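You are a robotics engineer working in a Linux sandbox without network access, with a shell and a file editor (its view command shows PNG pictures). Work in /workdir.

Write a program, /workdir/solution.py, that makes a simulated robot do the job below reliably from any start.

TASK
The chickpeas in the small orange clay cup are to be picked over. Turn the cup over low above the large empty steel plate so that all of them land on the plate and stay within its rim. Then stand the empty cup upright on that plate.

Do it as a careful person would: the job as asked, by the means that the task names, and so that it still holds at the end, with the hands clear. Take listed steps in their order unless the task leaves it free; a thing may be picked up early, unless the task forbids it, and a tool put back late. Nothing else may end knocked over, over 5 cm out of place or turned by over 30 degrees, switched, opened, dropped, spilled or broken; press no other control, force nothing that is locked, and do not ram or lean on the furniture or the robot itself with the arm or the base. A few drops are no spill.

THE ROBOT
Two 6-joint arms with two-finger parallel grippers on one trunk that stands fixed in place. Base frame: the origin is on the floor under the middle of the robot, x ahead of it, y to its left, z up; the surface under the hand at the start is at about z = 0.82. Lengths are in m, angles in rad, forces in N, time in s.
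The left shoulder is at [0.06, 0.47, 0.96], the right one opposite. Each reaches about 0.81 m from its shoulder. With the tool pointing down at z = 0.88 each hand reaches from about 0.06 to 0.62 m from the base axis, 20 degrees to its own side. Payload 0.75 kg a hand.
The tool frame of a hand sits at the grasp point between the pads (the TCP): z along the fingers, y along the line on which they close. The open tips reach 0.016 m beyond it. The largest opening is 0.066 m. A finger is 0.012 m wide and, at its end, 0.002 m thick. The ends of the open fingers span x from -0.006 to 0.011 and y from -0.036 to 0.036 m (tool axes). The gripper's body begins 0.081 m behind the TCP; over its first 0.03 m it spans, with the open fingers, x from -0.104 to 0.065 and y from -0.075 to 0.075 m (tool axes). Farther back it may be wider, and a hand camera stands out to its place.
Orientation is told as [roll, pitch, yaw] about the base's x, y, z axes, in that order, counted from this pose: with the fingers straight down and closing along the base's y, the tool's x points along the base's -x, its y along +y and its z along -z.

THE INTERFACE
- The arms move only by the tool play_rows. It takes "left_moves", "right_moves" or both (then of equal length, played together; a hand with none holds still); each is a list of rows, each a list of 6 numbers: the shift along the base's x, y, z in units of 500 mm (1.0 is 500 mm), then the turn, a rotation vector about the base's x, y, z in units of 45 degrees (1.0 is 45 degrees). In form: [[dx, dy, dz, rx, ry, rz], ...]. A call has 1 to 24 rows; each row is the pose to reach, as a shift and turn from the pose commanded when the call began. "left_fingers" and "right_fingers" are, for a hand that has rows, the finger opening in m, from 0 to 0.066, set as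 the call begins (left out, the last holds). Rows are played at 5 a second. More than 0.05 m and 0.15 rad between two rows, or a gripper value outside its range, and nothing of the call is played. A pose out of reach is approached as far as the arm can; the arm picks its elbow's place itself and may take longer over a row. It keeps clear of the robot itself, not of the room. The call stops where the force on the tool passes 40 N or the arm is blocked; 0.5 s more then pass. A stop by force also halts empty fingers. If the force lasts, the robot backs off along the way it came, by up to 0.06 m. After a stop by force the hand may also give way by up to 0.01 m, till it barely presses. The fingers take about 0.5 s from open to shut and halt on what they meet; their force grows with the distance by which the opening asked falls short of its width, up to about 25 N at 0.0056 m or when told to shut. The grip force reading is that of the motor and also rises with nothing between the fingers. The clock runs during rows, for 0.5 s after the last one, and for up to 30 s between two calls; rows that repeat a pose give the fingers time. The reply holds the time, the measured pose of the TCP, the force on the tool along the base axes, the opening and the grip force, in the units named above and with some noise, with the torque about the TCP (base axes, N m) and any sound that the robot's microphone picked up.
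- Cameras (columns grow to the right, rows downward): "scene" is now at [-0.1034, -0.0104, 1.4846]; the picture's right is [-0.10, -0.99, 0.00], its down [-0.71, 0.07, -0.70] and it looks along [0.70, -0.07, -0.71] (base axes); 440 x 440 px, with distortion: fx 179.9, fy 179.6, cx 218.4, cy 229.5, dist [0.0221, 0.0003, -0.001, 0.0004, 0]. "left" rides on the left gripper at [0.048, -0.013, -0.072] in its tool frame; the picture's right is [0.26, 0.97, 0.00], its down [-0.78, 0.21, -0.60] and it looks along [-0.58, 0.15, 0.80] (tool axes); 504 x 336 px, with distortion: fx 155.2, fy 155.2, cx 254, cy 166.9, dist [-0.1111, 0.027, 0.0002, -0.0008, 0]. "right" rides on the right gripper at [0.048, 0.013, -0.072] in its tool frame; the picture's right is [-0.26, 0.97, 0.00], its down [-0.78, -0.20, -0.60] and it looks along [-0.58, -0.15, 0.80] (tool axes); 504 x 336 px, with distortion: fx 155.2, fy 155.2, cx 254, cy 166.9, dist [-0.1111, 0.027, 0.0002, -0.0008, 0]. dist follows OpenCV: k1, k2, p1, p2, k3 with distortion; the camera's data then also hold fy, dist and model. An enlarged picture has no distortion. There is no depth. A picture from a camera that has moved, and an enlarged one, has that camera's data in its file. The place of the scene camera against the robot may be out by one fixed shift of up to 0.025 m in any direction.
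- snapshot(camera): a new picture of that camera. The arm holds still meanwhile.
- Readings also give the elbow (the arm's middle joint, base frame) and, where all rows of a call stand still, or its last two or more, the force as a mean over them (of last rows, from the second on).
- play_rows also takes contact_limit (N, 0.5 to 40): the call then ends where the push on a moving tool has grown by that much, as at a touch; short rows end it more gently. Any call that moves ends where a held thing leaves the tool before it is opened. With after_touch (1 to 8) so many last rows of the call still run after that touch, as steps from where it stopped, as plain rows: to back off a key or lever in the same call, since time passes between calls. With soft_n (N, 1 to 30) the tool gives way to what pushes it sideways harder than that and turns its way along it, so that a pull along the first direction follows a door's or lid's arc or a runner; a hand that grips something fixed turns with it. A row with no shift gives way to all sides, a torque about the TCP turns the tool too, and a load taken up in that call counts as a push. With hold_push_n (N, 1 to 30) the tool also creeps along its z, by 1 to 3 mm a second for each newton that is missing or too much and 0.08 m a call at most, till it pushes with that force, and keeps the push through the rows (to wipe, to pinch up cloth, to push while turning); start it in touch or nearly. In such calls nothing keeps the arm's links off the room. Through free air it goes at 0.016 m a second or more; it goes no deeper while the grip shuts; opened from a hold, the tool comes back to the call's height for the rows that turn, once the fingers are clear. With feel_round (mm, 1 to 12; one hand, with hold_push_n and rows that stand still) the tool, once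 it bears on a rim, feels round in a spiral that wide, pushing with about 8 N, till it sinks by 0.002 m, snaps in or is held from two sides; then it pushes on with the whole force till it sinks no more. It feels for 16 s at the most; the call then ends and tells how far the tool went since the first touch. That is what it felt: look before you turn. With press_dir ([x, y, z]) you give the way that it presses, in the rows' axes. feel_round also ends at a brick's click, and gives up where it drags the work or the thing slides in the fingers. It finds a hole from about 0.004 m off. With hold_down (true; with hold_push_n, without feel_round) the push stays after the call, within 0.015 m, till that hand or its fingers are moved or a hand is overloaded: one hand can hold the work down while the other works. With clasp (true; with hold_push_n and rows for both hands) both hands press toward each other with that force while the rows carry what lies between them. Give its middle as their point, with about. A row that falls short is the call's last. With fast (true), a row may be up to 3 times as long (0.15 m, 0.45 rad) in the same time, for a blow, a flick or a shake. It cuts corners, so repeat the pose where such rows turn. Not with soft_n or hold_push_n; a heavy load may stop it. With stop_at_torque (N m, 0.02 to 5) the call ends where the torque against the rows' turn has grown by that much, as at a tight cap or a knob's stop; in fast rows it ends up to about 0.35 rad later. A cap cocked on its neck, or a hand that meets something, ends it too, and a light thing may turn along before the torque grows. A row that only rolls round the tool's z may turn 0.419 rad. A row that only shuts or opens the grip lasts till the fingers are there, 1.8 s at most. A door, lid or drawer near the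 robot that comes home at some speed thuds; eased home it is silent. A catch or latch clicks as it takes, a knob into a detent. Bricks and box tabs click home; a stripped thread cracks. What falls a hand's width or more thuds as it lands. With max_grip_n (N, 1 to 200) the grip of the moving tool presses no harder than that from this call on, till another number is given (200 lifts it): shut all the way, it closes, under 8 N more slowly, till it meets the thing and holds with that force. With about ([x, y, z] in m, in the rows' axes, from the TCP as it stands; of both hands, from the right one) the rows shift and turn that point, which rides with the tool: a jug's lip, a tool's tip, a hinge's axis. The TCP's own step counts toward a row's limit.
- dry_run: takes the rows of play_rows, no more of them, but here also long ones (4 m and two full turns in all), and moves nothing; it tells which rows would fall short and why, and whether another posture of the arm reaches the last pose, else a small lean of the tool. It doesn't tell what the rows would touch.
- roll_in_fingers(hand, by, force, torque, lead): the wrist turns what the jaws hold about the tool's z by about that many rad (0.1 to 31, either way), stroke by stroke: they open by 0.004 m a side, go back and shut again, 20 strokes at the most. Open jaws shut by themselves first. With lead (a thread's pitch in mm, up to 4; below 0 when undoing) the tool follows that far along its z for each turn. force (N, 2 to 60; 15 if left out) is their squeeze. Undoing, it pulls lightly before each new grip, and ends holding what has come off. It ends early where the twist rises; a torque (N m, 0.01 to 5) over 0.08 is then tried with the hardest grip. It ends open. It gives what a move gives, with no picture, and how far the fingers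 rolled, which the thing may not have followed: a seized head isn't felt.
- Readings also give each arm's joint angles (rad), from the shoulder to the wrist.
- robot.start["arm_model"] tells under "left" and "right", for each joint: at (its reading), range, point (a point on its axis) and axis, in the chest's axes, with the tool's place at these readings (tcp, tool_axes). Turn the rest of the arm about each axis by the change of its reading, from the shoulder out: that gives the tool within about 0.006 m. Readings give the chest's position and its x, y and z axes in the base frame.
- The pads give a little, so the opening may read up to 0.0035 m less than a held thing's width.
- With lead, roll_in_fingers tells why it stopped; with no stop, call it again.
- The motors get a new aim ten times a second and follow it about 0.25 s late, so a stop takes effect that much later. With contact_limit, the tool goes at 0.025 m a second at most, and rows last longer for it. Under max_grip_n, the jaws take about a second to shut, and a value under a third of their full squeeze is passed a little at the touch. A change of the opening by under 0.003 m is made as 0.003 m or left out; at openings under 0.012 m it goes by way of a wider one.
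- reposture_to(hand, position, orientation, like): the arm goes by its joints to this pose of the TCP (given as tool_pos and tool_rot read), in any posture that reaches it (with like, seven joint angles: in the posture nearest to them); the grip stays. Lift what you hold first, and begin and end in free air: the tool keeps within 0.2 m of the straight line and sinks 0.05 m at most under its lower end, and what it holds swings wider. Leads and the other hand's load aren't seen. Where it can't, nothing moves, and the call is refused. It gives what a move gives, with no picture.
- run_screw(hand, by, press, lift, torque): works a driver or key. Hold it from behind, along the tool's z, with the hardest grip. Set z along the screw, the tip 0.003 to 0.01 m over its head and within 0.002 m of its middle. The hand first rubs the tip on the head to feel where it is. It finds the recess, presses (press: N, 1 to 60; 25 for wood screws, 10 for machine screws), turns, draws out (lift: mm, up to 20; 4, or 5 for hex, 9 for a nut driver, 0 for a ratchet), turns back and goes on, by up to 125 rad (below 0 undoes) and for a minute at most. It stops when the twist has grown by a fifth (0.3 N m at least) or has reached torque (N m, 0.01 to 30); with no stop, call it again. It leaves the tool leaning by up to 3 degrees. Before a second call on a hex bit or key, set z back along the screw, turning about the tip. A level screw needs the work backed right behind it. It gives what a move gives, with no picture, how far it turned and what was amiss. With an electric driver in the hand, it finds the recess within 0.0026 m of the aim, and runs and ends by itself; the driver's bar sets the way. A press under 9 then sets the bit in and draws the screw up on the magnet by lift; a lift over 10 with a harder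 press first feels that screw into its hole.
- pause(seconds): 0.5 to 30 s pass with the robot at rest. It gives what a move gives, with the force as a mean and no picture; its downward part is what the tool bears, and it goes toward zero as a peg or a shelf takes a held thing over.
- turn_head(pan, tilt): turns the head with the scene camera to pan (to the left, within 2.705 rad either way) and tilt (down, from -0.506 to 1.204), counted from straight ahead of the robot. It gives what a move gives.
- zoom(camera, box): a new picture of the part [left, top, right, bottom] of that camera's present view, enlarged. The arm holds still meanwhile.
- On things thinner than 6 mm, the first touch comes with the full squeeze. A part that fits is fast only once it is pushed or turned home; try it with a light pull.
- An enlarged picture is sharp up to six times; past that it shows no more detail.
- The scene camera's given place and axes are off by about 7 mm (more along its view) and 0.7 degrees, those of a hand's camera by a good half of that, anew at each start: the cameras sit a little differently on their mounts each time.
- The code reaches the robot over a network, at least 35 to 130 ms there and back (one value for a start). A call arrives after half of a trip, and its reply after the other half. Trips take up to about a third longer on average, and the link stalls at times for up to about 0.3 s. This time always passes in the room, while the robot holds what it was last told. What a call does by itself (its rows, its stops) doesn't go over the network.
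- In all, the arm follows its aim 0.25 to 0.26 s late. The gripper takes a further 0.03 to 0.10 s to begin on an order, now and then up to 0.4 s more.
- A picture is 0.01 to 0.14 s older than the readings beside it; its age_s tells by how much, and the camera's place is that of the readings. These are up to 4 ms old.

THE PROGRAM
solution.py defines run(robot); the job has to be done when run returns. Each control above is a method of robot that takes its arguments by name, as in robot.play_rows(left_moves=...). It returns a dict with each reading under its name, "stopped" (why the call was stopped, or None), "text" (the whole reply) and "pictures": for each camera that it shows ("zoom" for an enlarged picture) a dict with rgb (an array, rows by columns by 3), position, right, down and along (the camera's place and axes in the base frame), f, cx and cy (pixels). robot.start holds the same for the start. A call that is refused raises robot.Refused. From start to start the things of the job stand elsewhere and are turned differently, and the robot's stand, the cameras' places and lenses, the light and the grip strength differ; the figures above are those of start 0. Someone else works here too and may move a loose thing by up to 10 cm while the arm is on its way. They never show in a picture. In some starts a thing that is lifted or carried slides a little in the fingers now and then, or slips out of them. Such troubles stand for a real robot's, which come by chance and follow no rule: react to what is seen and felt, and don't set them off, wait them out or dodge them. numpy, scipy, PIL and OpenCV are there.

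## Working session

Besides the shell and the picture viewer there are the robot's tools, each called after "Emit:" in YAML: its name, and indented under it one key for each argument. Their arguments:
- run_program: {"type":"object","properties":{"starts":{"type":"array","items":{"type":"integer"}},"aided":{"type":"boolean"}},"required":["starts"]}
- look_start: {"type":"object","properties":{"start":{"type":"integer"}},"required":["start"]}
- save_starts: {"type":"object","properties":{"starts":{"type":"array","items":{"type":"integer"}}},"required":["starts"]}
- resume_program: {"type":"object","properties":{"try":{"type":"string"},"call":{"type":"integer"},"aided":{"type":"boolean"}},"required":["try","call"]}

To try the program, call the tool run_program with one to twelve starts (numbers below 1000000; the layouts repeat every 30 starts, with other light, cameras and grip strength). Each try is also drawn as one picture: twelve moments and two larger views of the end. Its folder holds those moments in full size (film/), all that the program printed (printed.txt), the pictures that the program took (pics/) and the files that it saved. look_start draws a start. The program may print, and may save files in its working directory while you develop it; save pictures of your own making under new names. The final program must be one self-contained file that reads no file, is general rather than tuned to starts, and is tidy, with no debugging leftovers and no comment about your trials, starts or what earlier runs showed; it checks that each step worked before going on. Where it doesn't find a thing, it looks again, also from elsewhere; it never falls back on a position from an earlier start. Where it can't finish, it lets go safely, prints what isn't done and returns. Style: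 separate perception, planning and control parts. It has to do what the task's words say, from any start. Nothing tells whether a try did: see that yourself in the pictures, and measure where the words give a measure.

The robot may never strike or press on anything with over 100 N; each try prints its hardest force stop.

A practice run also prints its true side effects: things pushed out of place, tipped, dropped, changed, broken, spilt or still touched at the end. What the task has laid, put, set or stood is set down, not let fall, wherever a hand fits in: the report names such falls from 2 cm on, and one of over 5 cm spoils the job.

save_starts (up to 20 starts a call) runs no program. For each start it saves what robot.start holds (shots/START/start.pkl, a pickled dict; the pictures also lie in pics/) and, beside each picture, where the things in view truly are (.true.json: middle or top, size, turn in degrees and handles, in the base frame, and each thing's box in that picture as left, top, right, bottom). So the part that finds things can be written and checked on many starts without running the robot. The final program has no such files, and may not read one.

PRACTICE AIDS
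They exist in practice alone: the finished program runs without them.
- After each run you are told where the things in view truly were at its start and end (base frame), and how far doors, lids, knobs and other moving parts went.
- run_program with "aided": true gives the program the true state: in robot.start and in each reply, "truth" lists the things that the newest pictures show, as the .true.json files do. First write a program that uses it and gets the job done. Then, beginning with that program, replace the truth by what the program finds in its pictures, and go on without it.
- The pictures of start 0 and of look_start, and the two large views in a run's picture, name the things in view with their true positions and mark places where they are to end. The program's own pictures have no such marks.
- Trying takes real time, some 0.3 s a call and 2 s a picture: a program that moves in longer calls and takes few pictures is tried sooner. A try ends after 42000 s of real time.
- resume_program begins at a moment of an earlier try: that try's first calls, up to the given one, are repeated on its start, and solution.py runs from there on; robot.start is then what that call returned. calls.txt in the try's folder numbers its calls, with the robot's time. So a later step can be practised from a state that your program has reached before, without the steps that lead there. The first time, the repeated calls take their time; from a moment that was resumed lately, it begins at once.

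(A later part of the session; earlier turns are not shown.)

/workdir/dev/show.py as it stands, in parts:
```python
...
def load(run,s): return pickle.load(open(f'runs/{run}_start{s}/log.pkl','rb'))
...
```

```bash
cd /workdir && ls runs/ | tail -20; cat runs/009_start18/trace.txt | cut -c1-230
```

```text
007_start12
007_start14
007_start16
007_start2
007_start3
007_start5
007_start6
007_start7
007_start9
008_start0
008_start4
008_start5
009_start1
009_start10
009_start12
009_start18
009_start19
009_start3
009_start7
009_start9
[0] == do t=0.0
[0] == survey t=0.0
[5]     fit ('1.00', array([468.4, 104.9, 834.9]), 'tilt 0.0') 0.8s
[6]     fit ('1.00', array([469.9, 104.7, 832.7]), 'tilt 0.0') 0.2s
[6]     fit ('1.00', array([ 453.2, -177.3,  830.5]), 'tilt 1.9') 0.5s
[7]     fit ('1.00', array([ 460.9, -179. ,  822.2]), 'tilt 1.1') 0.1s
[8] == attempt t=4.9
[8]  plan_pour -0.47 ('0.43', array([ 8.8,  4.8, 54. ]), '0.50') 0.1s
[8]  plan_pour 0.47 ('0.00', array([20.,  0., 54.]), '0.00') 0.1s
[8]  plan_grasp -0.47 [0.15, -0.1] 0.1s
[8]  plan_grasp 0.47 None 0.0s
[8] == look_at_plate t=4.9
[8] == move_to_view t=4.9
[9]   move t=10.8 right [ 380.  -18. 1036.] err(f,l,z) [-2.2  2.4 -0.4] ang [-0.2  0.6  0.2] bend 1.36 str 0.923 gap 0.0659 F [-13.9, -21.3, -10.4] lag2 [39.   2.6]
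[10]   mount [ 2.9  1.1 -7.5]
[11]     fit ('0.96', array([470.1, 104.9, 846. ]), 'tilt 0.0') 0.2s
[12]     fit ('0.96', array([470. , 104.6, 846. ]), 'tilt 0.0') 0.1s
[13]     fit ('0.93', array([484.4, 117.6, 841.6]), 'tilt 3.1') 0.2s
[13]   offsets [-0.   0.  -0.1  2.6 -1.   0.5] misfit 0.32
[13] == tie_scene_to_hand t=10.8
[13] == pick_up t=10.8
[13] == move_to_view t=10.8
[14]   move t=14.2 right [ 363. -231. 1012.] err(f,l,z) [-0.3 -0.2  4.9] ang [-0.3 -0.9  0.2] bend 0.98 str 0.647 gap 0.0659 F [11.6, 11.2, 4.1] lag2 [29.2  2.6]
[15]   mount [ 2.7  1.1 -7.2]
[16]     fit ('1.00', array([ 478. , -150.6,  821.5]), 'tilt 1.2') 0.1s
[16]   offsets [-0.  -0.2  0.3  2.5 -1.1  0.3] misfit 0.32
[16]  plan_grasp -0.47 [0.17, -0.2] 0.1s
[17]   move t=18.3 right [ 399. -136.  940.] err(f,l,z) [-2.4  0.4 -2.3] ang [0.6 1.1 0.1] bend 1.06 str 0.693 gap 0.0659 F [2.0, 3.5, 5.4] lag2 [29.2 -1. ]
[18]   mount [ 2.7  0.9 -6.7]
[19]     fit ('1.00', array([ 481.5, -164.8,  814.4]), 'tilt 3.4') 0.1s
[19]   offsets [ 0.  -0.1  0.1  1.1 -1.2  3.5] misfit 0.44
[20]   move t=21.3 right [ 434. -151.  855.] err(f,l,z) [ 3.1 -2.9 -0.4] ang [-0.2 -0.3 -0.5] bend 0.94 str 0.681 gap 0.0659 F [1.0, 3.1, 5.0] lag2 [31.1  1. ]
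[21]     fit ('0.99', array([ 488.9, -160.1,  819.8]), 'tilt 1.3') 0.1s
[21]   offsets [ 0.   0.1 -0.2  0.9 -1.1  3.7] misfit 0.54
[22]   move t=23.3 right [ 461. -150.  857.] err(f,l,z) [1.1 1.8 1.1] ang [-0.5  0.   0.7] bend 0.90 str 0.704 gap 0.0659 F [-9.9, -12.5, 4.4] lag2 [31.9  1.7]
[23]     fit ('1.00', array([ 489.6, -158.8,  819.4]), 'tilt 1.8') 0.1s
[24]   move t=24.9 right [ 476. -156.  855.] err(f,l,z) [ 0.1 -0.7 -0.3] ang [-0.1 -0.2 -0.3] bend 0.88 str 0.713 gap 0.0659 F [-10.3, -12.3, 4.8] lag2 [33.7  3.6]
[25]     fit ('1.00', array([ 489.6, -160.2,  819.2]), 'tilt 2.4') 0.1s
[26]   move t=26.4 right [ 494. -160.  855.] err(f,l,z) [-0.3  0.  -0. ] ang [-0.1  0.   0.1] bend 0.85 str 0.724 gap 0.0659 F [-10.7, -11.7, 4.9] lag2 [33.1  2.9]
[27]     fit ('0.94', array([ 488.9, -160.2,  819. ]), 'tilt 1.5') 0.1s
[28] == holds_cup t=28.2
[29]     fit ('0.86', array([ 491.3, -160.2,  819.3]), 'tilt 5.8') 0.2s
[29]   HELD t=28.2 mid(f,l,up) [-6.6 -0.6 -0. ] pitch 41.3 side 2.5 gap 0.0562
[30]   move t=30.0 right [ 497. -159.  894.] err(f,l,z) [ 0.5  0.8 -5.5] ang [-0.7  0.3  0.4] bend 0.86 str 0.749 gap 0.0562 F [-2.0, -2.4, -10.1] lag2 [47.2  2.9]
[30] == holds_cup t=30.0
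[31]     fit ('0.81', array([ 490.4, -160.5,  858.7]), 'tilt 4.1') 0.1s
[31]   HELD t=30.0 mid(f,l,up) [-6.7 -0.7  0.1] pitch 41.7 side 3.3 gap 0.0562
[31] == tie_scene_to_hand t=30.0
[31] == pour t=30.0
[32]     fit ('1.00', array([488.6, 124.9, 846. ]), 'tilt 0.0') 0.2s
[33]     fit ('1.00', array([488.5, 124.6, 846. ]), 'tilt 0.0') 0.1s
[33]  plan_pour -0.47 ('2.60', array([ 0. ,  0. , 54.2]), '0.60') 0.9s
[34]   move t=35.7 right [489. 122. 892.] err(f,l,z) [-1.1 -2.3 -8.2] ang [-0.6  0.2 -0.5] bend 0.82 str 0.988 gap 0.0544 F [-18.4, -33.4, -1.1] lag2 [47.2  6.1]
[35]   move t=36.7 right [487. 127. 904.] err(f,l,z) [0.2 2.3 3.7] ang [-0.2  0.2  0.4] bend 0.85 str 0.992 gap 0.0544 F [-6.0, -11.8, -7.7] lag2 [61.3  6.1]
[36]    !! play_rows stopped in row 2 (right hand): the force on the tool passed its limit at 40 N (the readings are from after the stop); the commanded pose is now the measured one []
[36] SETBACK the right arm stopped: stopped in row 2 (right hand): the force on the tool passed its limit at 40 N (the readings are from after the stop); the commanded pose is now the measured one
[36] == let_go t=37.8
[36] == holds_cup t=37.8
[36] == set_down t=37.8
[37]    !! play_rows stopped in row 3 (right hand): the force on the tool passed its limit at 40 N (the readings are from after the stop); the commanded pose is now the measured one []
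[37] SETBACK the right arm stopped: stopped in row 3 (right hand): the force on the tool passed its limit at 40 N (the readings are from after the stop); the commanded pose is now the measured one
[37] == survey t=38.8
[38]    !! reposture_to stopped (right hand): the force on the tool passed its limit at 40 N (the readings are from after the stop); the commanded pose is now the measured one []
[38] SETBACK the right arm stopped: stopped (right hand): the force on the tool passed its limit at 40 N (the readings are from after the stop); the commanded pose is now the measured one
[38] == let_go t=40.0
[38] == holds_cup t=40.0
[38] == set_down t=40.0
[39]   move t=42.8 right [ 493. -150.  914.] err(f,l,z) [ 0.7  4.3 14.9] ang [ 2.3 -0.5  0.4] bend 0.12 str 0.651 gap 0.0526 F [12.5, 12.2, -8.1] lag2 [ 31.3 -23.9]
[39] == holds_cup t=42.8
[40]     fit ('0.88', array([ 488.4, -153.1,  885.7]), 'tilt 4.3') 0.2s
[40]   HELD t=42.8 mid(f,l,up) [-8.3 -0.5  7.1] pitch 44.4 side 1.0 gap 0.0526
[41]   move t=45.0 right [ 490. -156.  850.] err(f,l,z) [-5.2  2.3 -8.9] ang [-0.1  1.2  1. ] bend 0.10 str 0.650 gap 0.0526 F [-10.9, -7.5, 7.7] lag2 [ 31.3 -15.9]
[42]   move t=46.0 right [ 496. -152.  864.] err(f,l,z) [1.8 2.6 4.7] ang [ 0.7 -0.1 -0.2] bend 0.12 str 0.658 gap 0.0526 F [3.8, 1.1, -5.6] lag2 [ 25.4 -15.9]
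[43]   move t=47.0 right [ 490. -160.  853.] err(f,l,z) [-7.  -0.8 -5.8] ang [-0.7  1.  -0.1] bend 0.13 str 0.649 gap 0.0526 F [0.9, 2.0, 0.1] lag2 [ 25.4 -18.8]
[44]   move t=48.0 right [ 493. -156.  856.] err(f,l,z) [-2.5  0.9 -3.1] ang [-0.   0.5  0.4] bend 0.12 str 0.653 gap 0.0526 F [-11.5, -7.4, 7.0] lag2 [ 26.4 -17.7]
[45]   move t=49.8 right [ 499. -153.  847.] err(f,l,z) [3.9 0.3 7.4] ang [ 0.7 -0.6  0.2] bend 0.12 str 0.657 gap 0.0526 F [-10.5, -6.6, 10.4] lag2 [ 26.4 -17.7]
[48]   move t=53.9 right [ 475. -165.  862.] err(f,l,z) [1.9 1.7 5.1] ang [ 0.6 -0.3  0.3] bend 0.14 str 0.611 gap 0.0655 F [13.4, 8.5, -8.1] lag2 [ 18.6 -17.7]
[49]   move t=55.7 right [ 440. -185.  932.] err(f,l,z) [-0.1  0.6  0.3] ang [-0.2  0.4  0.2] bend 0.16 str 0.573 gap 0.0655 F [11.6, 10.9, -5.3] lag2 [ 17.8 -18.5]
[49] == survey t=55.7
[53]     fit ('1.00', array([488.7, 111.1, 848.6]), 'tilt 0.0') 0.9s
[54]     fit ('1.00', array([490.8, 110.9, 845.8]), 'tilt 0.0') 0.1s
[54]     fit ('0.99', array([ 476.5, -154.4,  829.9]), 'tilt 2.0') 0.6s
[55]     fit ('1.00', array([ 485. , -156.3,  820.4]), 'tilt 0.4') 0.1s
[56] == attempt t=59.2
[56]  plan_pour -0.47 ('1.12', array([ 8.8,  4.8, 54. ]), '0.50') 0.2s
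[56]  plan_pour 0.47 ('0.00', array([20.,  0., 54.]), '0.00') 0.1s
[56]  plan_grasp -0.47 [0.47, -0.2] 0.1s
[56]  plan_grasp 0.47 None 0.0s
[56] == look_at_plate t=59.2
[56] == move_to_view t=59.2
[57]   move t=65.7 right [ 411.  -19. 1016.] err(f,l,z) [  1.2 -13.  -19.6] ang [-3.4 -0.9 -4.2] bend 1.42 str 0.945 gap 0.0655 F [-17.2, -23.6, -9.7] lag2 [17.8  0.1]
[58]   mount [ 2.7  1.  -6.8]
[59]     fit ('0.93', array([490.8, 110.9, 846. ]), 'tilt 0.0') 0.2s
[60]     fit ('0.96', array([490.8, 110.8, 846. ]), 'tilt 0.0') 0.1s
[61]     fit ('0.89', array([490.5, 110.5, 844.5]), 'tilt 0.7') 0.2s
[61]   offsets [ 0.  -0.2  0.1  1.  -1.2  3.9] misfit 0.60
[61] == tie_scene_to_hand t=65.7
[61] == pick_up t=65.7
[61] == move_to_view t=65.7
[62]   move t=69.0 right [ 379. -234. 1001.] err(f,l,z) [-0.9  0.3 -4.5] ang [-0.7  1.1  0.3] bend 0.99 str 0.660 gap 0.0655 F [12.8, 10.3, 3.2] lag2 [30.7  0.1]
[63]   mount [ 2.8  1.  -6.9]
[64]     fit ('1.00', array([ 490.1, -156.1,  822.2]), 'tilt 0.6') 0.1s
[64]   offsets [ 0.  -0.2  0.3  1.  -1.2  3.9] misfit 0.64
[64]  plan_grasp -0.47 [0.48, -0.2] 0.1s
[65]   move t=73.6 right [ 408. -142.  935.] err(f,l,z) [-5.6 -2.2 -8.2] ang [-1.   3.3  0.1] bend 1.05 str 0.699 gap 0.0655 F [1.6, 3.0, 5.6] lag2 [30.7  3.7]
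[66]   mount [ 2.8  1.  -6.9]
[67]     fit ('1.00', array([ 491.1, -156.8,  819.5]), 'tilt 0.7') 0.1s
[67]   offsets [ 0.  -0.3  0.3  1.  -1.2  4. ] misfit 0.61
[68]   move t=76.5 right [ 434. -145.  855.] err(f,l,z) [-1.4  0.5 -0.5] ang [-0.  -0.   0.3] bend 0.94 str 0.688 gap 0.0655 F [1.0, 3.7, 5.7] lag2 [30.7  3.6]
[69]     fit ('0.99', array([ 492.4, -157.1,  819.6]), 'tilt 1.5') 0.1s
[69]   offsets [ 0.  -0.2  0.1  1.  -1.2  4.1] misfit 0.58
[70]   move t=78.8 right [ 465. -148.  860.] err(f,l,z) [2.5 2.8 3.9] ang [ 0.5 -0.4 -0.2] bend 0.90 str 0.712 gap 0.0655 F [-10.0, -12.2, 4.2] lag2 [30.2  3.2]
[71]     fit ('1.00', array([ 492.7, -156.9,  819.9]), 'tilt 1.4') 0.1s
[72]   move t=80.0 right [ 462. -150.  856.] err(f,l,z) [-0.1  0.3 -0.3] ang [-0.1 -0.1  0. ] bend 0.90 str 0.707 gap 0.0655 F [2.5, 3.4, 5.2] lag2 [30.2  3.2]
[73]     fit ('1.00', array([ 492.9, -157.6,  820. ]), 'tilt 1.5') 0.1s
[74]   move t=81.5 right [ 478. -154.  855.] err(f,l,z) [-1.  -0.1 -0.8] ang [-0.3  0.1 -0.1] bend 0.88 str 0.718 gap 0.0655 F [-10.6, -12.2, 4.8] lag2 [32.3  5.3]
[75]     fit ('1.00', array([ 491.7, -157.2,  819.3]), 'tilt 2.3') 0.1s
[76]   move t=83.1 right [ 496. -158.  854.] err(f,l,z) [-0.  -0.4 -1. ] ang [ 0.3 -0.1  0. ] bend 0.85 str 0.729 gap 0.0655 F [-10.9, -10.9, 5.0] lag2 [32.1  5.1]
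[77]     fit ('0.96', array([ 491.9, -157.4,  819.3]), 'tilt 2.3') 0.1s
[78] == holds_cup t=84.9
[79]     fit ('0.86', array([ 493.5, -157.6,  820.6]), 'tilt 2.6') 0.2s
[79]   HELD t=84.9 mid(f,l,up) [-4.3  0.2  1. ] pitch 37.0 side 2.7 gap 0.0551
[80]   move t=86.7 right [ 496. -158.  890.] err(f,l,z) [-1.3 -1.2 -8.4] ang [-0.8  0.6 -0.2] bend 0.89 str 0.741 gap 0.0551 F [-1.2, -2.7, -10.9] lag2 [48.2  5.1]
[81]   move t=87.7 right [ 499. -157.  901.] err(f,l,z) [1.3 0.3 1.7] ang [0.2 0.2 0.1] bend 0.88 str 0.742 gap 0.0551 F [-0.1, -0.4, -7.9] lag2 [45.3  2.1]
[81] == holds_cup t=87.7
[82]     fit ('0.86', array([ 497.1, -157.6,  866.1]), 'tilt 5.6') 0.2s
[82]   HELD t=87.7 mid(f,l,up) [-5.5  0.   1.3] pitch 42.7 side 1.8 gap 0.0551
[82] == tie_scene_to_hand t=87.7
[82] == pour t=87.7
[83]     fit ('1.00', array([490.2, 109.9, 846. ]), 'tilt 0.0') 0.3s
[84]     fit ('1.00', array([490.2, 109.8, 846. ]), 'tilt 0.0') 0.1s
[84]  plan_pour -0.47 ('1.93', array([ 8.3,  5.6, 52.7]), '0.60') 0.6s
[85]   move t=93.2 right [495. 117. 891.] err(f,l,z) [-2.2  2.9 -8. ] ang [-0.4  0.7 -0.2] bend 0.83 str 0.989 gap 0.0551 F [-18.5, -31.8, -0.6] lag2 [45.3 15.9]
[86]   move t=94.1 right [497. 113. 886.] err(f,l,z) [ -2.7  -1.3 -12.6] ang [-1.6  0.4  0. ] bend 0.83 str 0.988 gap 0.0551 F [15.3, 24.4, -4.5] lag2 [57.  15.9]
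[87]    !! play_rows stopped in row 2 (right hand): the force on the tool passed its limit at 40 N (the readings are from after the stop); the commanded pose is now the measured one []
[87] SETBACK the right arm stopped: stopped in row 2 (right hand): the force on the tool passed its limit at 40 N (the readings are from after the stop); the commanded pose is now the measured one
[87] == let_go t=95.5
[87] == holds_cup t=95.5
[87] == set_down t=95.5
[88]    !! play_rows stopped in row 3 (right hand): the force on the tool passed its limit at 40 N (the readings are from after the stop); the commanded pose is now the measured one []
[88] SETBACK the right arm stopped: stopped in row 3 (right hand): the force on the tool passed its limit at 40 N (the readings are from after the stop); the commanded pose is now the measured one
[88] == survey t=96.6
[89]    !! reposture_to stopped (right hand): the force on the tool passed its limit at 40 N (the readings are from after the stop); the commanded pose is now the measured one []
[89] SETBACK the right arm stopped: stopped (right hand): the force on the tool passed its limit at 40 N (the readings are from after the stop); the commanded pose is now the measured one
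[89] == let_go t=97.8
[89] == holds_cup t=97.8
[89] == set_down t=97.8
[90]   move t=100.5 right [ 501. -147.  921.] err(f,l,z) [ 6.8  4.1 22.8] ang [ 1.9 -2.3  0.5] bend 0.14 str 0.667 gap 0.0547 F [12.0, 12.0, -7.5] lag2 [ 27.6 -13.5]
[90] == holds_cup t=100.5
[91]     fit ('0.85', array([ 499. , -148. ,  886.2]), 'tilt 4.2') 0.2s
[91]   HELD t=100.5 mid(f,l,up) [-5.   0.6  0.9] pitch 44.0 side 0.8 gap 0.0547
[92]   move t=102.8 right [ 497. -157.  866.] err(f,l,z) [-1.  -1.4  0.3] ang [ 0.2  0.2 -0.4] bend 0.12 str 0.656 gap 0.0547 F [-1.2, 1.1, 0.8] lag2 [ 27.6 -16.9]
[93]   move t=104.6 right [ 499. -155.  853.] err(f,l,z) [ 1.5 -0.4  6.6] ang [ 0.6 -0.6  0.3] bend 0.12 str 0.655 gap 0.0547 F [-1.4, -3.5, 8.3] lag2 [ 27.6 -16.9]
[96]   move t=108.7 right [ 473. -166.  867.] err(f,l,z) [1.6 2.1 5.8] ang [ 0.5 -0.4  0.3] bend 0.13 str 0.608 gap 0.0659 F [13.6, 8.8, -7.5] lag2 [ 17.6 -16.9]
[97]   move t=110.5 right [ 440. -185.  940.] err(f,l,z) [2.2 1.6 2.5] ang [ 0.4 -0.3  0.2] bend 0.15 str 0.572 gap 0.0659 F [12.2, 10.5, -6.0] lag2 [ 18.3 -16.3]
[97] == survey t=110.5
[101]     fit ('1.00', array([491.1, 104.3, 848.1]), 'tilt 0.0') 1.0s
[102]     fit ('1.00', array([492.6, 103.9, 846. ]), 'tilt 0.0') 0.1s
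[102]     fit ('1.00', array([ 478.9, -154.7,  830.1]), 'tilt 2.1') 0.6s
[103]     fit ('1.00', array([ 488.6, -157. ,  820. ]), 'tilt 0.5') 0.1s
[104] == attempt t=114.1
[104]  plan_pour -0.47 ('0.95', array([ 8.8,  4.8, 54. ]), '0.50') 0.2s
[104]  plan_pour 0.47 ('0.00', array([20.,  0., 54.]), '0.00') 0.1s
[104]  plan_grasp -0.47 [0.37, -0.2] 0.1s
[104]  plan_grasp 0.47 None 0.0s
[104] == look_at_plate t=114.1
[104] == move_to_view t=114.1
[105]   move t=120.2 right [ 405.  -21. 1013.] err(f,l,z) [ -2.9  -5.1 -22.6] ang [-2.7  1.7 -0.1] bend 1.42 str 0.940 gap 0.0659 F [-17.7, -23.1, -9.6] lag2 [18.3 11.3]
[106]   mount [ 2.8  1.  -7.1]
[107]     fit ('0.93', array([492.7, 104. , 846. ]), 'tilt 0.0') 0.3s
[108]     fit ('0.93', array([492.6, 103.8, 846. ]), 'tilt 0.0') 0.1s
[109]     fit ('0.90', array([493.6, 103.7, 845.3]), 'tilt 0.5') 0.2s
[109]   offsets [ 0.  -0.3  0.3  1.  -1.2  4.2] misfit 0.61
[109] == tie_scene_to_hand t=120.2
[109] == pick_up t=120.2
[109] == move_to_view t=120.2
[110]   move t=123.9 right [ 386. -234. 1002.] err(f,l,z) [ 1.  -1.3 -3.4] ang [-0.4  0.8 -0.4] bend 0.99 str 0.666 gap 0.0659 F [12.4, 10.4, 3.4] lag2 [32.8 11.3]
[111]   mount [ 2.8  1.  -7.1]
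[112]     fit ('1.00', array([ 493.3, -156.8,  822.3]), 'tilt 0.8') 0.1s
[112]   offsets [ 0.  -0.3  0.4  1.  -1.3  4.2] misfit 0.63
[112]  plan_grasp -0.47 [0.38, -0.2] 0.1s
[113]   move t=128.9 right [ 411. -142.  940.] err(f,l,z) [-5.6 -1.1 -3.3] ang [-0.5  2.3  0.6] bend 1.04 str 0.699 gap 0.0659 F [1.6, 3.5, 5.4] lag2 [32.8  3.9]
[114]   mount [ 2.8  1.  -6.9]
[115]     fit ('1.00', array([ 494.3, -156.5,  820. ]), 'tilt 0.6') 0.1s
[115]   offsets [ 0.  -0.4  0.4  1.  -1.3  4.3] misfit 0.61
[116]   move t=132.2 right [ 439. -147.  855.] err(f,l,z) [ 1.4 -1.4 -0.6] ang [-0.1 -0.   0.2] bend 0.93 str 0.690 gap 0.0659 F [-8.3, -11.9, 4.4] lag2 [31.6  2.7]
[117]     fit ('1.00', array([ 496.3, -157.7,  820.3]), 'tilt 1.9') 0.1s
[117]   offsets [ 0.1 -0.3  0.4  0.9 -1.3  4.1] misfit 0.72
[118]   move t=134.4 right [ 466. -151.  856.] err(f,l,z) [-0.6  0.   0.3] ang [-0.2 -0.2 -0. ] bend 0.90 str 0.710 gap 0.0659 F [-10.1, -12.4, 3.9] lag2 [32.6  3.7]
[119]     fit ('1.00', array([ 495.9, -156.6,  820.3]), 'tilt 1.9') 0.1s
[120]   move t=136.0 right [ 482. -153.  855.] err(f,l,z) [-0.4  0.5 -0.9] ang [-0.   0.1  0.2] bend 0.88 str 0.722 gap 0.0659 F [-8.6, -9.5, 3.6] lag2 [33.9  5. ]
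[121]     fit ('1.00', array([ 494.7, -156.9,  819.6]), 'tilt 2.3') 0.1s
[122]   move t=137.6 right [ 499. -158.  856.] err(f,l,z) [ 0.3 -0.8  0.4] ang [ 0.  -0.1 -0. ] bend 0.86 str 0.733 gap 0.0659 F [-10.7, -12.5, 4.6] lag2 [32.   3.1]
[123]     fit ('0.93', array([ 495.1, -157.2,  819.9]), 'tilt 1.7') 0.1s
[124] == holds_cup t=139.4
[125]     fit ('0.90', array([ 496.4, -157.4,  820.1]), 'tilt 2.7') 0.2s
[125]   HELD t=139.4 mid(f,l,up) [-4.6  0.4  0. ] pitch 37.5 side 2.1 gap 0.0554
[126]   move t=141.2 right [ 499. -158.  890.] err(f,l,z) [-1.5 -1.  -9.4] ang [-0.4  0.9 -0.3] bend 0.88 str 0.745 gap 0.0551 F [-1.3, -2.2, -11.0] lag2 [48.6  3.1]
[127]   move t=142.2 right [ 502. -158.  901.] err(f,l,z) [ 0.8 -0.3  1.2] ang [-0.2  0.2 -0.3] bend 0.89 str 0.747 gap 0.0551 F [-1.1, -0.5, -9.8] lag2 [49.1  3.7]
[127] == holds_cup t=142.2
[128]     fit ('0.83', array([ 497.9, -157.8,  865.4]), 'tilt 3.7') 0.2s
[128]   HELD t=142.2 mid(f,l,up) [-5.8  0.2  0.1] pitch 41.1 side 1.3 gap 0.0551
[128] == tie_scene_to_hand t=142.2
[128] == pour t=142.2
[129]     fit ('1.00', array([493.7, 103.9, 846. ]), 'tilt 0.0') 0.2s
[130]     fit ('1.00', array([493.6, 103.6, 846. ]), 'tilt 0.0') 0.1s
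[130]  plan_pour -0.47 ('1.41', array([ 8.8,  4.8, 53.7]), '0.50') 0.7s
[131]    !! play_rows stopped in row 9 (right hand): the held thing left the tool; the commanded pose is now the measured one []
[131] SETBACK the right arm stopped: stopped in row 9 (right hand): the held thing left the tool; the commanded pose is now the measured one
[131] == let_go t=146.5
[131] == holds_cup t=146.5
[133]   move t=149.9 right [478. -16. 923.] err(f,l,z) [ 4.5  0.4 16.4] ang [ 1.7 -1.2 -0.6] bend 0.78 str 0.839 gap 0.0659 F [13.7, 19.1, -4.1] lag2 [30.8  3.7]
[134]   move t=151.6 right [438. -22. 995.] err(f,l,z) [0.4 1.  2.1] ang [ 0.5  0.1 -0.2] bend 0.90 str 0.828 gap 0.0659 F [10.0, 16.9, -1.7] lag2 [30.8  3.7]
[134] == survey t=151.6
[138]     fit ('1.00', array([492.5, 104.3, 847.9]), 'tilt 0.0') 0.7s
[139]     fit ('1.00', array([493.7, 103.7, 846.1]), 'tilt 0.0') 0.1s
[139]     fit None 0.8s
[142]     fit ('1.00', array([492.6, 101.8, 849.2]), 'tilt 0.0') 0.7s
[143]     fit ('1.00', array([494.3, 101.4, 846.8]), 'tilt 0.0') 0.1s
[143]     fit None 0.6s
[146]     fit ('1.00', array([490.2,  98.7, 844.2]), 'tilt 0.0') 0.7s
[147]     fit ('1.00', array([492.4,  97.8, 841.6]), 'tilt 0.0') 0.1s
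[147]     fit None 0.8s
[150]     fit ('0.97', array([496.3, 109.9, 854.7]), 'tilt 0.0') 0.7s
[151]     fit ('1.00', array([497. , 109.9, 853.3]), 'tilt 0.0') 0.1s
[151]     fit None 0.8s
[151] SETBACK the large plate and an upright cup are not both to be seen
[151] == let_go t=164.1
[151] == holds_cup t=164.1
[151] end t=164.1
```

```bash
cd /workdir && cat runs/009_start19/trace.txt | cut -c1-230 | sed -n 1,80p; ls runs/009_start19 runs/009_start19/film; cat runs/009_start19/printed.txt
```

```text
[0] == do t=0.0
[0] == survey t=0.0
[5]     fit ('1.00', array([427.9, 148.4, 863.5]), 'tilt 0.0') 0.6s
[6]     fit ('0.98', array([429.1, 148.4, 861.1]), 'tilt 0.0') 0.3s
[6]     fit ('1.00', array([ 428.6, -134.7,  825. ]), 'tilt 1.4') 0.4s
[7]     fit ('1.00', array([ 438.9, -136.8,  814.5]), 'tilt 2.0') 0.1s
[8] == attempt t=4.9
[8]  plan_pour -0.47009999999999996 ('1.03', array([ 8.3,  5.6, 54. ]), '0.60') 0.2s
[8]  plan_pour 0.4699 ('0.00', array([20.,  0., 54.]), '0.00') 0.1s
[8]  plan_grasp -0.47009999999999996 [0.36, 0.2] 0.1s
[8]  plan_grasp 0.4699 [0.37, -0.6] 0.0s
[8] == look_at_plate t=4.9
[8] == move_to_view t=4.9
[9]   move t=10.2 left [ 360.  206. 1037.] err(f,l,z) [-0.5 -1.9  0.7] ang [-0.2  0.1 -0.3] bend 1.28 str 0.744 gap 0.0659 F [-9.7, 9.8, -5.2] lag2 [39.   2.7]
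[10]   mount [  7.5   0.7 -12.3]
[11]     fit ('0.91', array([429.2, 148.5, 846. ]), 'tilt 0.0') 0.3s
[12]     fit ('0.97', array([429. , 148.3, 846. ]), 'tilt 0.0') 0.2s
[13]     fit ('0.86', array([432.4, 163. , 847.5]), 'tilt 2.8') 0.3s
[13]   offsets [ 0.   0.   0.  -2.3  0.5 -0.3] misfit 0.39
[13] == tie_scene_to_hand t=10.2
[13] == pick_up t=10.2
[13] == move_to_view t=10.2
[14]   move t=13.8 left [363. -18. 998.] err(f,l,z) [-1.1  2.4 -1.8] ang [ 0.6 -0.4  0. ] bend 1.18 str 0.909 gap 0.0659 F [-12.5, 19.2, -7.2] lag2 [38.2  1.9]
[15]   mount [  7.4   0.6 -12.2]
[16]     fit ('1.00', array([ 419.4, -136. ,  820.6]), 'tilt 1.4') 0.1s
[16]   offsets [ 0.   0.1 -0.1 -2.5  0.5 -0.4] misfit 0.38
[16]  plan_grasp 0.4699 [0.23, -0.6] 0.1s
[17]   move t=17.2 left [355. -94. 941.] err(f,l,z) [ 1.5 -0.8 -0. ] ang [-0.6  0.8  0.3] bend 0.59 str 0.841 gap 0.0659 F [1.0, -2.5, 5.3] lag2 [42.5  6.2]
[18]   mount [  7.4   0.6 -11.5]
[19]     fit ('1.00', array([ 419.1, -136.9,  818. ]), 'tilt 1.4') 0.1s
[19]   offsets [-0.   0.  -0.2 -2.4  0.9 -0.9] misfit 0.38
[20]   move t=20.0 left [ 373. -107.  860.] err(f,l,z) [ 2.  -2.3  4. ] ang [-0.5 -0.2  0.1] bend 0.51 str 0.853 gap 0.0659 F [-8.4, 16.3, 5.9] lag2 [44.   7.7]
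[21]     fit ('1.00', array([ 421. , -136.4,  819.4]), 'tilt 2.0') 0.1s
[21]   offsets [-0.  -0.1 -0.1 -2.4  0.8 -0.9] misfit 0.46
[22]   move t=22.0 left [ 394. -119.  855.] err(f,l,z) [-0.9  0.1 -0.6] ang [ 0.6 -0.8 -0.8] bend 0.51 str 0.885 gap 0.0659 F [-7.4, 18.6, 5.2] lag2 [41.2  4.8]
[23]     fit ('1.00', array([ 420.5, -136.8,  820.4]), 'tilt 1.4') 0.1s
[24]   move t=23.6 left [ 409. -129.  856.] err(f,l,z) [ 0.1  0.3 -0.4] ang [-0.  0.  0.] bend 0.52 str 0.910 gap 0.0659 F [-7.9, 20.7, 4.6] lag2 [41.5  5.2]
[25]     fit ('1.00', array([ 420.6, -136.2,  819.8]), 'tilt 2.0') 0.1s
[26]   move t=25.3 left [ 425. -138.  856.] err(f,l,z) [0.2 0.6 0.3] ang [-0.1  0.2  0. ] bend 0.55 str 0.935 gap 0.0659 F [-10.1, 23.0, 4.1] lag2 [40.   3.7]
[27]     fit ('0.97', array([ 420.5, -135.5,  820.1]), 'tilt 2.3') 0.1s
[28] == holds_cup t=27.1
[29]     fit ('0.81', array([ 420.8, -137.2,  820.8]), 'tilt 1.5') 0.2s
[29]   HELD t=27.1 mid(f,l,up) [-5.4 -0.8  0.9] pitch 37.7 side 0.1 gap 0.0549
[30]    !! play_rows stopped in row 5 (left hand): the held thing left the tool; the commanded pose is now the measured one []
[30] SETBACK the left arm stopped: stopped in row 5 (left hand): the held thing left the tool; the commanded pose is now the measured one
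[30] == let_go t=29.5
[30] == holds_cup t=29.5
[32]   move t=32.9 left [ 402. -127.  916.] err(f,l,z) [ 4.3 -3.2 16.5] ang [-1.4 -1.2  0.3] bend 0.61 str 0.914 gap 0.0655 F [11.1, -26.4, -3.9] lag2 [33.6 -2.7]
[33]   move t=34.7 left [ 371. -103.  987.] err(f,l,z) [0.4 2.5 0.5] ang [ 0.4 -0.1  0.1] bend 0.69 str 0.884 gap 0.0655 F [9.6, -22.2, -3.0] lag2 [31.8 -4.5]
[33] == survey t=34.7
[37]     fit ('1.00', array([418.5, 154.1, 848.6]), 'tilt 0.0') 0.8s
[38]     fit ('0.99', array([419.8, 154.1, 846.1]), 'tilt 0.0') 0.2s
[38]     fit None 0.6s
[41]     fit ('0.99', array([418.9, 153.6, 849.1]), 'tilt 0.0') 0.8s
[42]     fit ('0.95', array([419.7, 153.1, 847.3]), 'tilt 0.0') 0.2s
[42]     fit None 0.7s
[45]     fit ('1.00', array([415.2, 158.9, 845. ]), 'tilt 0.0') 0.7s
[46]     fit ('1.00', array([417. , 158.2, 842.3]), 'tilt 0.0') 0.2s
[46]     fit None 0.7s
[49]     fit ('0.73', array([417.5, 149.8, 851.9]), 'tilt 0.0') 0.8s
[50]     fit ('0.93', array([421.4, 149.7, 846.3]), 'tilt 0.0') 0.2s
[50]     fit None 0.6s
[50] SETBACK the large plate and an upright cup are not both to be seen
[50] == let_go t=48.1
[50] == holds_cup t=48.1
[50] == survey t=48.1
[53]     fit ('1.00', array([418.7, 154.2, 850.4]), 'tilt 0.0') 0.7s
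[54]     fit ('0.98', array([419.8, 154.1, 848.3]), 'tilt 0.0') 0.2s
[54]     fit None 0.5s
[57]     fit ('1.00', array([419. , 153.5, 848.8]), 'tilt 0.0') 0.8s
[58]     fit ('1.00', array([420.1, 153.4, 846.6]), 'tilt 0.0') 0.2s
[58]     fit None 0.6s
[61]     fit ('1.00', array([415.5, 159. , 844.8]), 'tilt 0.0') 0.6s
[62]     fit ('1.00', array([416.6, 158.3, 843.1]), 'tilt 0.0') 0.2s
[62]     fit None 0.6s
[65]     fit ('0.73', array([417.5, 149.8, 851.3]), 'tilt 0.0') 0.8s
[66]     fit ('0.92', array([421.1, 149.3, 846.4]), 'tilt 0.0') 0.2s
[66]     fit None 0.7s
[66] SETBACK the large plate and an upright cup are not both to be seen
[66] == let_go t=61.2
runs/009_start19:
calls.txt
film
film.png
lags.pkl
log.pkl
pics
printed.txt
solution.py
trace.txt

runs/009_start19/film:
00_0s.png
01_10s.png
02_29s.png
03_38s.png
04_48s.png
05_54s.png
06_65s.png
07_72s.png
08_82s.png
09_89s.png
10_99s.png
11_104s.png
Setback: the left arm stopped: stopped in row 5 (left hand): the held thing left the tool; the commanded pose is now the measured one
Setback: the large plate and an upright cup are not both to be seen
Setback: the large plate and an upright cup are not both to be seen
Setback: the large plate and an upright cup are not both to be seen
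Setback: the large plate and an upright cup are not both to be seen
Setback: the large plate and an upright cup are not both to be seen
Not done: standing the cup on the plate, pouring the chickpeas
```

```bash
cd /workdir && python3 -c "
import pickle
for s,idx in ((19,None),(18,None)):
    LOG,F=pickle.load(open(f'runs/009_start{s}/log.pkl','rb'))
    for i,(n,k,r) in enumerate(LOG):
        if r.get('stopped') and 'left the tool' in r['stopped']:
            print(s,i,n); print(r['text']); print(len(k.get('left_moves',k.get('right_moves'))))
"; cat runs/009_start19/calls.txt | cut -c1-160 | sed -n 25,45p
```

```text
19 30 play_rows
t: 29.5
left_tool_pos: [0.4286, -0.1401, 0.8942]
left_tool_rot: [0.084, -0.927, -0.695]
left_wrist_force: [-3.3, 8.2, -0.3]
left_moment: [-0.28, 0.04, -0.22]
left_finger_gap: 0.0
left_grasp_force: 20.0
left_joint angles: [1.147, 0.96, 0.0, 0.845, -0.782, 0.642, 0.963]
left_elbow: [0.175, 0.2149, 1.0831]
right_tool_pos: [0.2919, -0.4499, 1.1251]
right_tool_rot: [0.0, -0.101, -0.003]
right_wrist_force: [-1.4, 0.2, -2.5]
right_moment: [0.06, -0.24, 0.04]
right_finger_gap: 0.0659
right_grasp_force: 0.2
right_joint angles: [0.096, -0.459, 0.0, 1.799, -0.01, 1.7, 0.098]
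right_elbow: [-0.0191, -0.4781, 1.2551]
left joints allow a turn about the tool's z of: [4.014, -2.094]
chest position: [0.0001, -0.0001, 0.9599]
chest axes: [[1.0, 0.0, 0.0], [0.0, 1.0, 0.0], [0.0, 0.0, 1.0]]
head pan, tilt: [0.0, 0.88]
stopped in row 5 (left hand): the held thing left the tool; the commanded pose is now the measured one
5
18 131 play_rows
t: 146.5
left_tool_pos: [0.2916, 0.4504, 1.1254]
left_tool_rot: [0.001, -0.1, 0.004]
left_wrist_force: [0.6, -0.5, -0.8]
left_moment: [0.01, 0.01, 0.02]
left_finger_gap: 0.0659
left_grasp_force: 0.1
left_joint angles: [0.094, -0.459, 0.0, 1.798, -0.01, 1.703, 0.094]
left_elbow: [-0.0191, 0.477, 1.2549]
right_tool_pos: [0.5052, -0.0165, 0.8981]
right_tool_rot: [-0.127, -0.876, 0.302]
right_wrist_force: [-2.3, -5.0, -2.0]
right_moment: [0.18, -0.12, 0.27]
right_finger_gap: 0.0
right_grasp_force: 20.8
right_joint angles: [0.976, 0.737, 0.0, 1.236, -0.983, 0.761, 1.335]
right_elbow: [0.1979, -0.267, 1.1419]
right joints allow a turn about the tool's z of: [1.571, -4.363]
chest position: [0.0001, -0.0, 0.96]
chest axes: [[1.0, 0.0, 0.0], [0.0, 1.0, 0.0], [0.0, 0.0, 1.0]]
head pan, tilt: [0.0, 0.881]
stops so far: 6, the hardest at 40 N
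stopped in row 9 (right hand): the held thing left the tool; the commanded pose is now the measured one
16
25 23.7 s zoom
26 25.3 s play_rows
27 25.4 s zoom
28 27.1 s play_rows
29 27.2 s zoom
30 29.5 s play_rows
31 31.3 s play_rows
32 32.9 s play_rows
33 34.7 s play_rows
34 36.8 s reposture_to
35 37.9 s turn_head
36 38.0 s snapshot
37 38.1 s zoom
38 39.0 s zoom
39 41.0 s turn_head
40 41.1 s snapshot
41 41.2 s zoom
42 42.1 s zoom
43 44.5 s turn_head
44 44.6 s snapshot
45 44.7 s zoom
```

View /workdir/runs/009_start19/film.png

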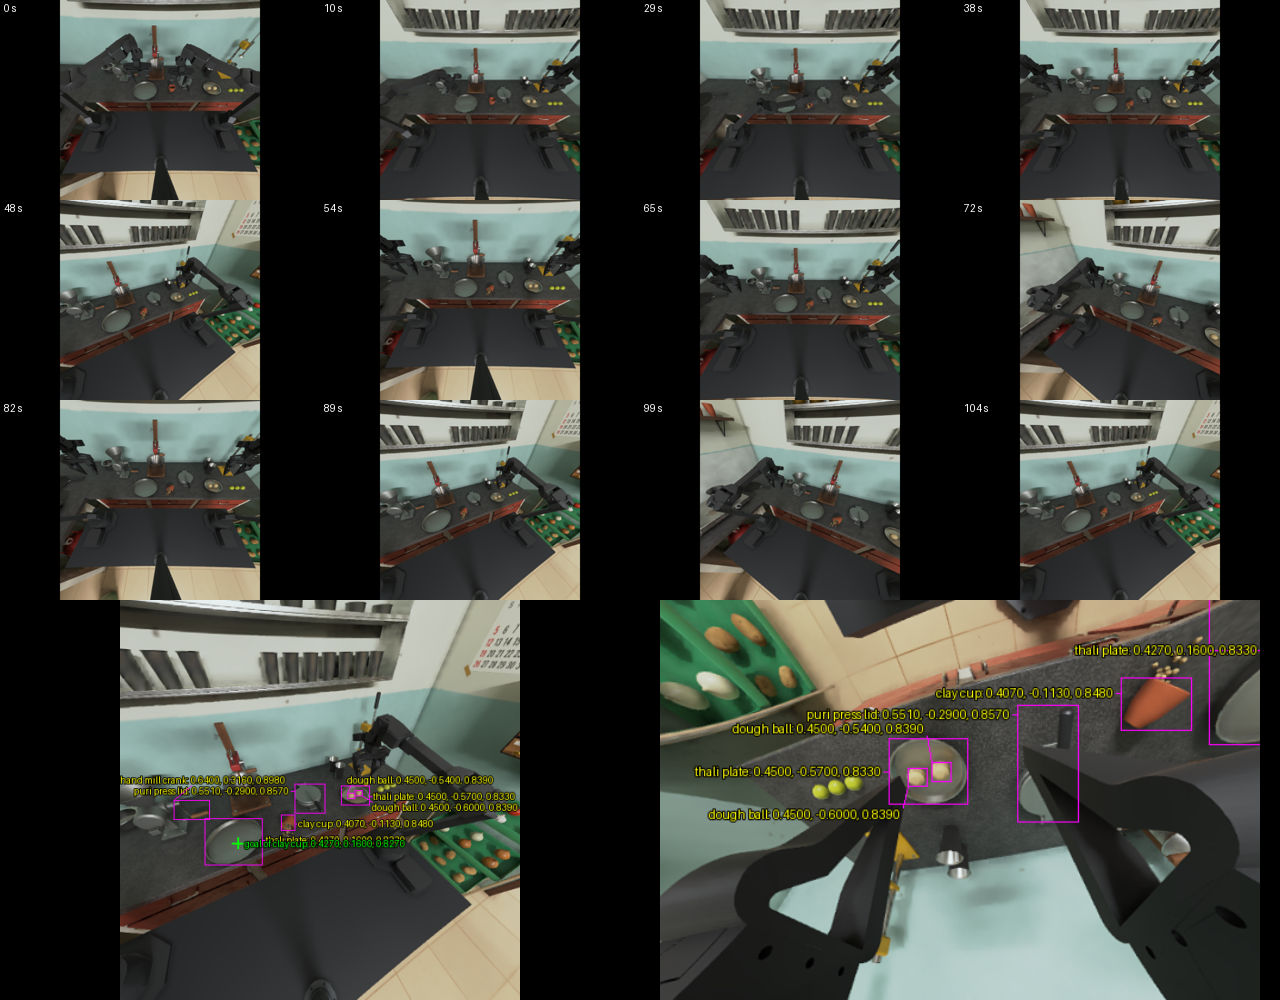

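```bash
cd /workdir && ls runs/ ; for s in 1 3 9 7 10 12; do echo "--- $s"; grep -E "HELD|SETBACK|!!" runs/009_start$s/trace.txt | cut -c1-150; done
```

```text
002_start4
003_start4
004_start4
005_start4
006_start19
006_start4
006_start8
007_start0
007_start1
007_start10
007_start12
007_start14
007_start16
007_start2
007_start3
007_start5
007_start6
007_start7
007_start9
008_start0
008_start4
008_start5
009_start1
009_start10
009_start12
009_start18
009_start19
009_start3
009_start7
009_start9
--- 1
[31]   HELD t=29.7 mid(f,l,up) [-4.4  0.2  1.4] pitch 34.3 side -2.8 gap 0.0551
[33]   HELD t=31.5 mid(f,l,up) [-4.4  0.1  1.4] pitch 34.7 side -3.2 gap 0.0551
[38]   HELD t=37.9 mid(f,l,up) [-4.1  0.3  1.4] pitch 34.5 side -2.6 gap 0.0551
[47]   HELD t=53.5 mid(f,l,up) [-4.5  0.6  1.6] pitch 35.1 side -2.1 gap 0.0547
[51]   HELD t=64.9 mid(f,l,up) [-3.  -0.4  5. ] pitch 43.1 side 3.8 gap 0.0528
[56]   HELD t=67.9 mid(f,l,up) [-5.4  0.6  6.8] pitch 37.4 side 0.8 gap 0.0528
[58]   HELD t=71.4 mid(f,l,up) [-5.   0.1  7.1] pitch 36.3 side -2.3 gap 0.0528
--- 3
[31]   HELD t=30.2 mid(f,l,up) [-7.3 -0.4  0.2] pitch 40.0 side 1.0 gap 0.0551
[34]   HELD t=33.0 mid(f,l,up) [-7.1 -0.2  0. ] pitch 40.3 side 1.0 gap 0.0551
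[39]   HELD t=39.6 mid(f,l,up) [-6.8  0.2  0. ] pitch 42.9 side 0.6 gap 0.0551
[48]   HELD t=55.3 mid(f,l,up) [-7.8 -0.1  1.9] pitch 42.1 side 2.0 gap 0.0548
[52]   HELD t=66.9 mid(f,l,up) [-6.9  0.1  1.7] pitch 41.0 side 1.8 gap 0.0548
[57]   HELD t=69.8 mid(f,l,up) [-7.2 -0.1  1.5] pitch 40.5 side 1.9 gap 0.0548
[59]   HELD t=73.0 mid(f,l,up) [-7.9  0.2  3. ] pitch 43.8 side -1.0 gap 0.054
--- 9
[30]   HELD t=30.1 mid(f,l,up) [-6.5 -0.9  0.2] pitch 37.9 side 3.3 gap 0.055
[32]   HELD t=32.0 mid(f,l,up) [-7.  -0.8  0.5] pitch 39.0 side 2.7 gap 0.055
[37]   HELD t=38.3 mid(f,l,up) [-6.9 -0.8  0.7] pitch 39.0 side 2.2 gap 0.055
[45]   HELD t=53.3 mid(f,l,up) [-7.1 -1.   0.6] pitch 38.5 side 3.1 gap 0.0546
[49]   HELD t=64.8 mid(f,l,up) [-6.9 -0.8  0.7] pitch 38.8 side 2.4 gap 0.0546
[54]   HELD t=67.7 mid(f,l,up) [-7.8 -0.5  1.5] pitch 36.8 side 2.3 gap 0.0546
[56]   HELD t=71.4 mid(f,l,up) [-6.6 -1.1  0.6] pitch 37.7 side 1.5 gap 0.0546
--- 7
[27]   HELD t=27.2 mid(f,l,up) [-3.2 -1.5 -2.8] pitch 43.7 side 3.5 gap 0.055
[29]   HELD t=29.1 mid(f,l,up) [-6.  -0.6 -0.3] pitch 39.7 side 2.5 gap 0.055
[31]   HELD t=30.7 mid(f,l,up) [-6.1 -0.5 -0.1] pitch 40.2 side 2.4 gap 0.055
[65]   HELD t=65.2 mid(f,l,up) [-3.5 -0.6  0.3] pitch 33.8 side 1.6 gap 0.0552
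[69]   HELD t=68.9 mid(f,l,up) [-3.7 -0.6  0.4] pitch 35.2 side 1.1 gap 0.0552
[74]   HELD t=75.9 mid(f,l,up) [-4.9 -0.7  0.6] pitch 39.9 side 0.7 gap 0.0552
[83]   HELD t=91.5 mid(f,l,up) [-5.5 -0.3  0.6] pitch 40.1 side 0.5 gap 0.0552
[87]   HELD t=102.9 mid(f,l,up) [-3.4 -0.3  2.9] pitch 48.3 side 0.1 gap 0.0529
[92]   HELD t=105.8 mid(f,l,up) [-7.   0.   8.4] pitch 38.2 side 2.1 gap 0.0522
[94]   HELD t=109.3 mid(f,l,up) [-6.8  0.3  8.8] pitch 38.7 side 3.1 gap 0.0522
--- 10
[31]   HELD t=29.0 mid(f,l,up) [-4.8  1.   0.8] pitch 38.1 side 0.8 gap 0.0554
[34]   HELD t=31.8 mid(f,l,up) [-4.8  1.   0.9] pitch 38.5 side 1.3 gap 0.0554
[38]   HELD t=37.0 mid(f,l,up) [-4.6  0.9  1.4] pitch 36.7 side 0.2 gap 0.0554
[41]    !! play_rows stopped in row 9 (right hand): the force on the tool passed its limit at 40 N (the readings are from after the stop); the command
[41] SETBACK the right arm stopped: stopped in row 9 (right hand): the force on the tool passed its limit at 40 N (the readings are from after the sto
[42]    !! play_rows stopped in row 3 (right hand): the force on the tool passed its limit at 40 N (the readings are from after the stop); the command
[42] SETBACK the right arm stopped: stopped in row 3 (right hand): the force on the tool passed its limit at 40 N (the readings are from after the sto
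[43]    !! reposture_to stopped (right hand): the force on the tool passed its limit at 40 N (the readings are from after the stop); the commanded pos
[43] SETBACK the right arm stopped: stopped (right hand): the force on the tool passed its limit at 40 N (the readings are from after the stop); the c
[45]   HELD t=45.5 mid(f,l,up) [-6.8  0.6 10. ] pitch 9.6 side -1.2 gap 0.053
[50]    !! play_rows stopped in row 4 (right hand): the force on the tool passed its limit at 40 N (the readings are from after the stop); the command
[50] SETBACK the right arm stopped: stopped in row 4 (right hand): the force on the tool passed its limit at 40 N (the readings are from after the sto
[67] SETBACK the large plate and an upright cup are not both to be seen
[70]   HELD t=75.4 mid(f,l,up) [-4.3  0.6 10.4] pitch 14.7 side -1.6 gap 0.053
[106]   HELD t=114.4 mid(f,l,up) [-5.2  0.8  1.6] pitch 36.0 side -2.9 gap 0.055
[109]   HELD t=117.2 mid(f,l,up) [-5.7  1.2  1.6] pitch 38.6 side -1.7 gap 0.055
[113]   HELD t=122.1 mid(f,l,up) [-5.1  0.7  2.1] pitch 35.3 side -3.3 gap 0.055
[121]   HELD t=136.9 mid(f,l,up) [-5.6  0.7  1.8] pitch 35.7 side -1.7 gap 0.0546
[125]   HELD t=148.3 mid(f,l,up) [-5.1  0.7  2.2] pitch 34.7 side -3.4 gap 0.0546
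[130]   HELD t=151.3 mid(f,l,up) [-5.3  0.4  2. ] pitch 35.5 side -3.4 gap 0.0546
[132]   HELD t=155.2 mid(f,l,up) [-5.1  0.6  2. ] pitch 35.2 side -3.0 gap 0.0546
--- 12
[29]   HELD t=25.6 mid(f,l,up) [-3.8 -1.  -0. ] pitch 37.4 side -0.7 gap 0.0556
[32]   HELD t=28.4 mid(f,l,up) [-5.  -0.7  0.2] pitch 40.8 side -0.0 gap 0.0556
[38]   HELD t=34.7 mid(f,l,up) [-5.7 -0.5  0.3] pitch 42.5 side 0.5 gap 0.0551
[47]   HELD t=50.3 mid(f,l,up) [-6.4 -0.1  0.2] pitch 42.3 side 0.7 gap 0.0551
[51]   HELD t=61.6 mid(f,l,up) [-6.9 -0.4  0.9] pitch 45.3 side 0.8 gap 0.0545
[56]   HELD t=64.4 mid(f,l,up) [-7.8 -0.3  0.7] pitch 46.4 side 1.1 gap 0.0545
[58]   HELD t=67.7 mid(f,l,up) [-6.8 -0.4  1.1] pitch 45.0 side 0.6 gap 0.0545
[66] SETBACK a pose is out of the left arm's reach
[68] SETBACK a pose is out of the left arm's reach
[100]   HELD t=108.2 mid(f,l,up) [-5.9 -0.4 -2.6] pitch 38.1 side -0.4 gap 0.0556
[103]   HELD t=110.9 mid(f,l,up) [-6.3 -0.3 -2.5] pitch 38.8 side 0.1 gap 0.0556
[108]   HELD t=113.6 mid(f,l,up) [-6.6 -0.3 -2.5] pitch 38.6 side 0.2 gap 0.0556
[110]   HELD t=117.2 mid(f,l,up) [-5.7 -0.3 -2.2] pitch 37.3 side 0.0 gap 0.0556
[117] SETBACK a pose is out of the left arm's reach
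[119] SETBACK a pose is out of the left arm's reach
[147]   HELD t=155.5 mid(f,l,up) [-5.3 -0.5  0.2] pitch 40.0 side 0.7 gap 0.0559
[149]   HELD t=157.5 mid(f,l,up) [ -4.8  -0.6 -17.4] pitch 62.0 side 1.4 gap 0.057
[154]   HELD t=160.1 mid(f,l,up) [ -6.   -0.8 -17.2] pitch 62.1 side 0.2 gap 0.057
[156]   HELD t=163.9 mid(f,l,up) [ -5.3  -0.6 -17. ] pitch 61.8 side 1.4 gap 0.057
[163] SETBACK a pose is out of the left arm's reach
[165] SETBACK a pose is out of the left arm's reach
[193]   HELD t=203.0 mid(f,l,up) [-3.4 -0.2  2.1] pitch 36.2 side 2.3 gap 0.0556
[195]   HELD t=204.8 mid(f,l,up) [ -4.7   0.  -15.6] pitch 65.0 side 0.8 gap 0.0564
[200]   HELD t=207.4 mid(f,l,up) [ -7.   -0.2 -14.4] pitch 67.1 side -0.3 gap 0.0562
[202]   HELD t=211.3 mid(f,l,up) [ -7.6  -0.  -12.8] pitch 71.2 side 0.5 gap 0.0556
[209] SETBACK a pose is out of the left arm's reach
[211] SETBACK a pose is out of the left arm's reach
[239]   HELD t=252.2 mid(f,l,up) [-6.2 -0.7 -1.6] pitch 38.6 side 1.7 gap 0.0556
[242]   HELD t=255.0 mid(f,l,up) [-6.9 -0.8 -1.4] pitch 40.7 side 0.9 gap 0.0556
[247]   HELD t=257.6 mid(f,l,up) [-7.6 -0.3  1.3] pitch 38.9 side -0.1 gap 0.0543
[249]   HELD t=260.9 mid(f,l,up) [-7.4 -0.1  1.8] pitch 40.0 side 0.2 gap 0.0543
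[256] SETBACK a pose is out of the left arm's reach
[258] SETBACK a pose is out of the left arm's reach
[286]   HELD t=304.4 mid(f,l,up) [-4.7 -0.3  1.2] pitch 37.2 side 3.1 gap 0.0554
[288]   HELD t=306.2 mid(f,l,up) [-4.1 -0.5 -0.9] pitch 45.4 side 0.1 gap 0.0554
[293]   HELD t=308.9 mid(f,l,up) [-7.  -0.1  2.5] pitch 39.5 side 0.8 gap 0.0543
[295]   HELD t=312.6 mid(f,l,up) [-6.6 -0.3  6. ] pitch 42.0 side 0.4 gap 0.0529
[302] SETBACK a pose is out of the left arm's reach
[304] SETBACK a pose is out of the left arm's reach
```

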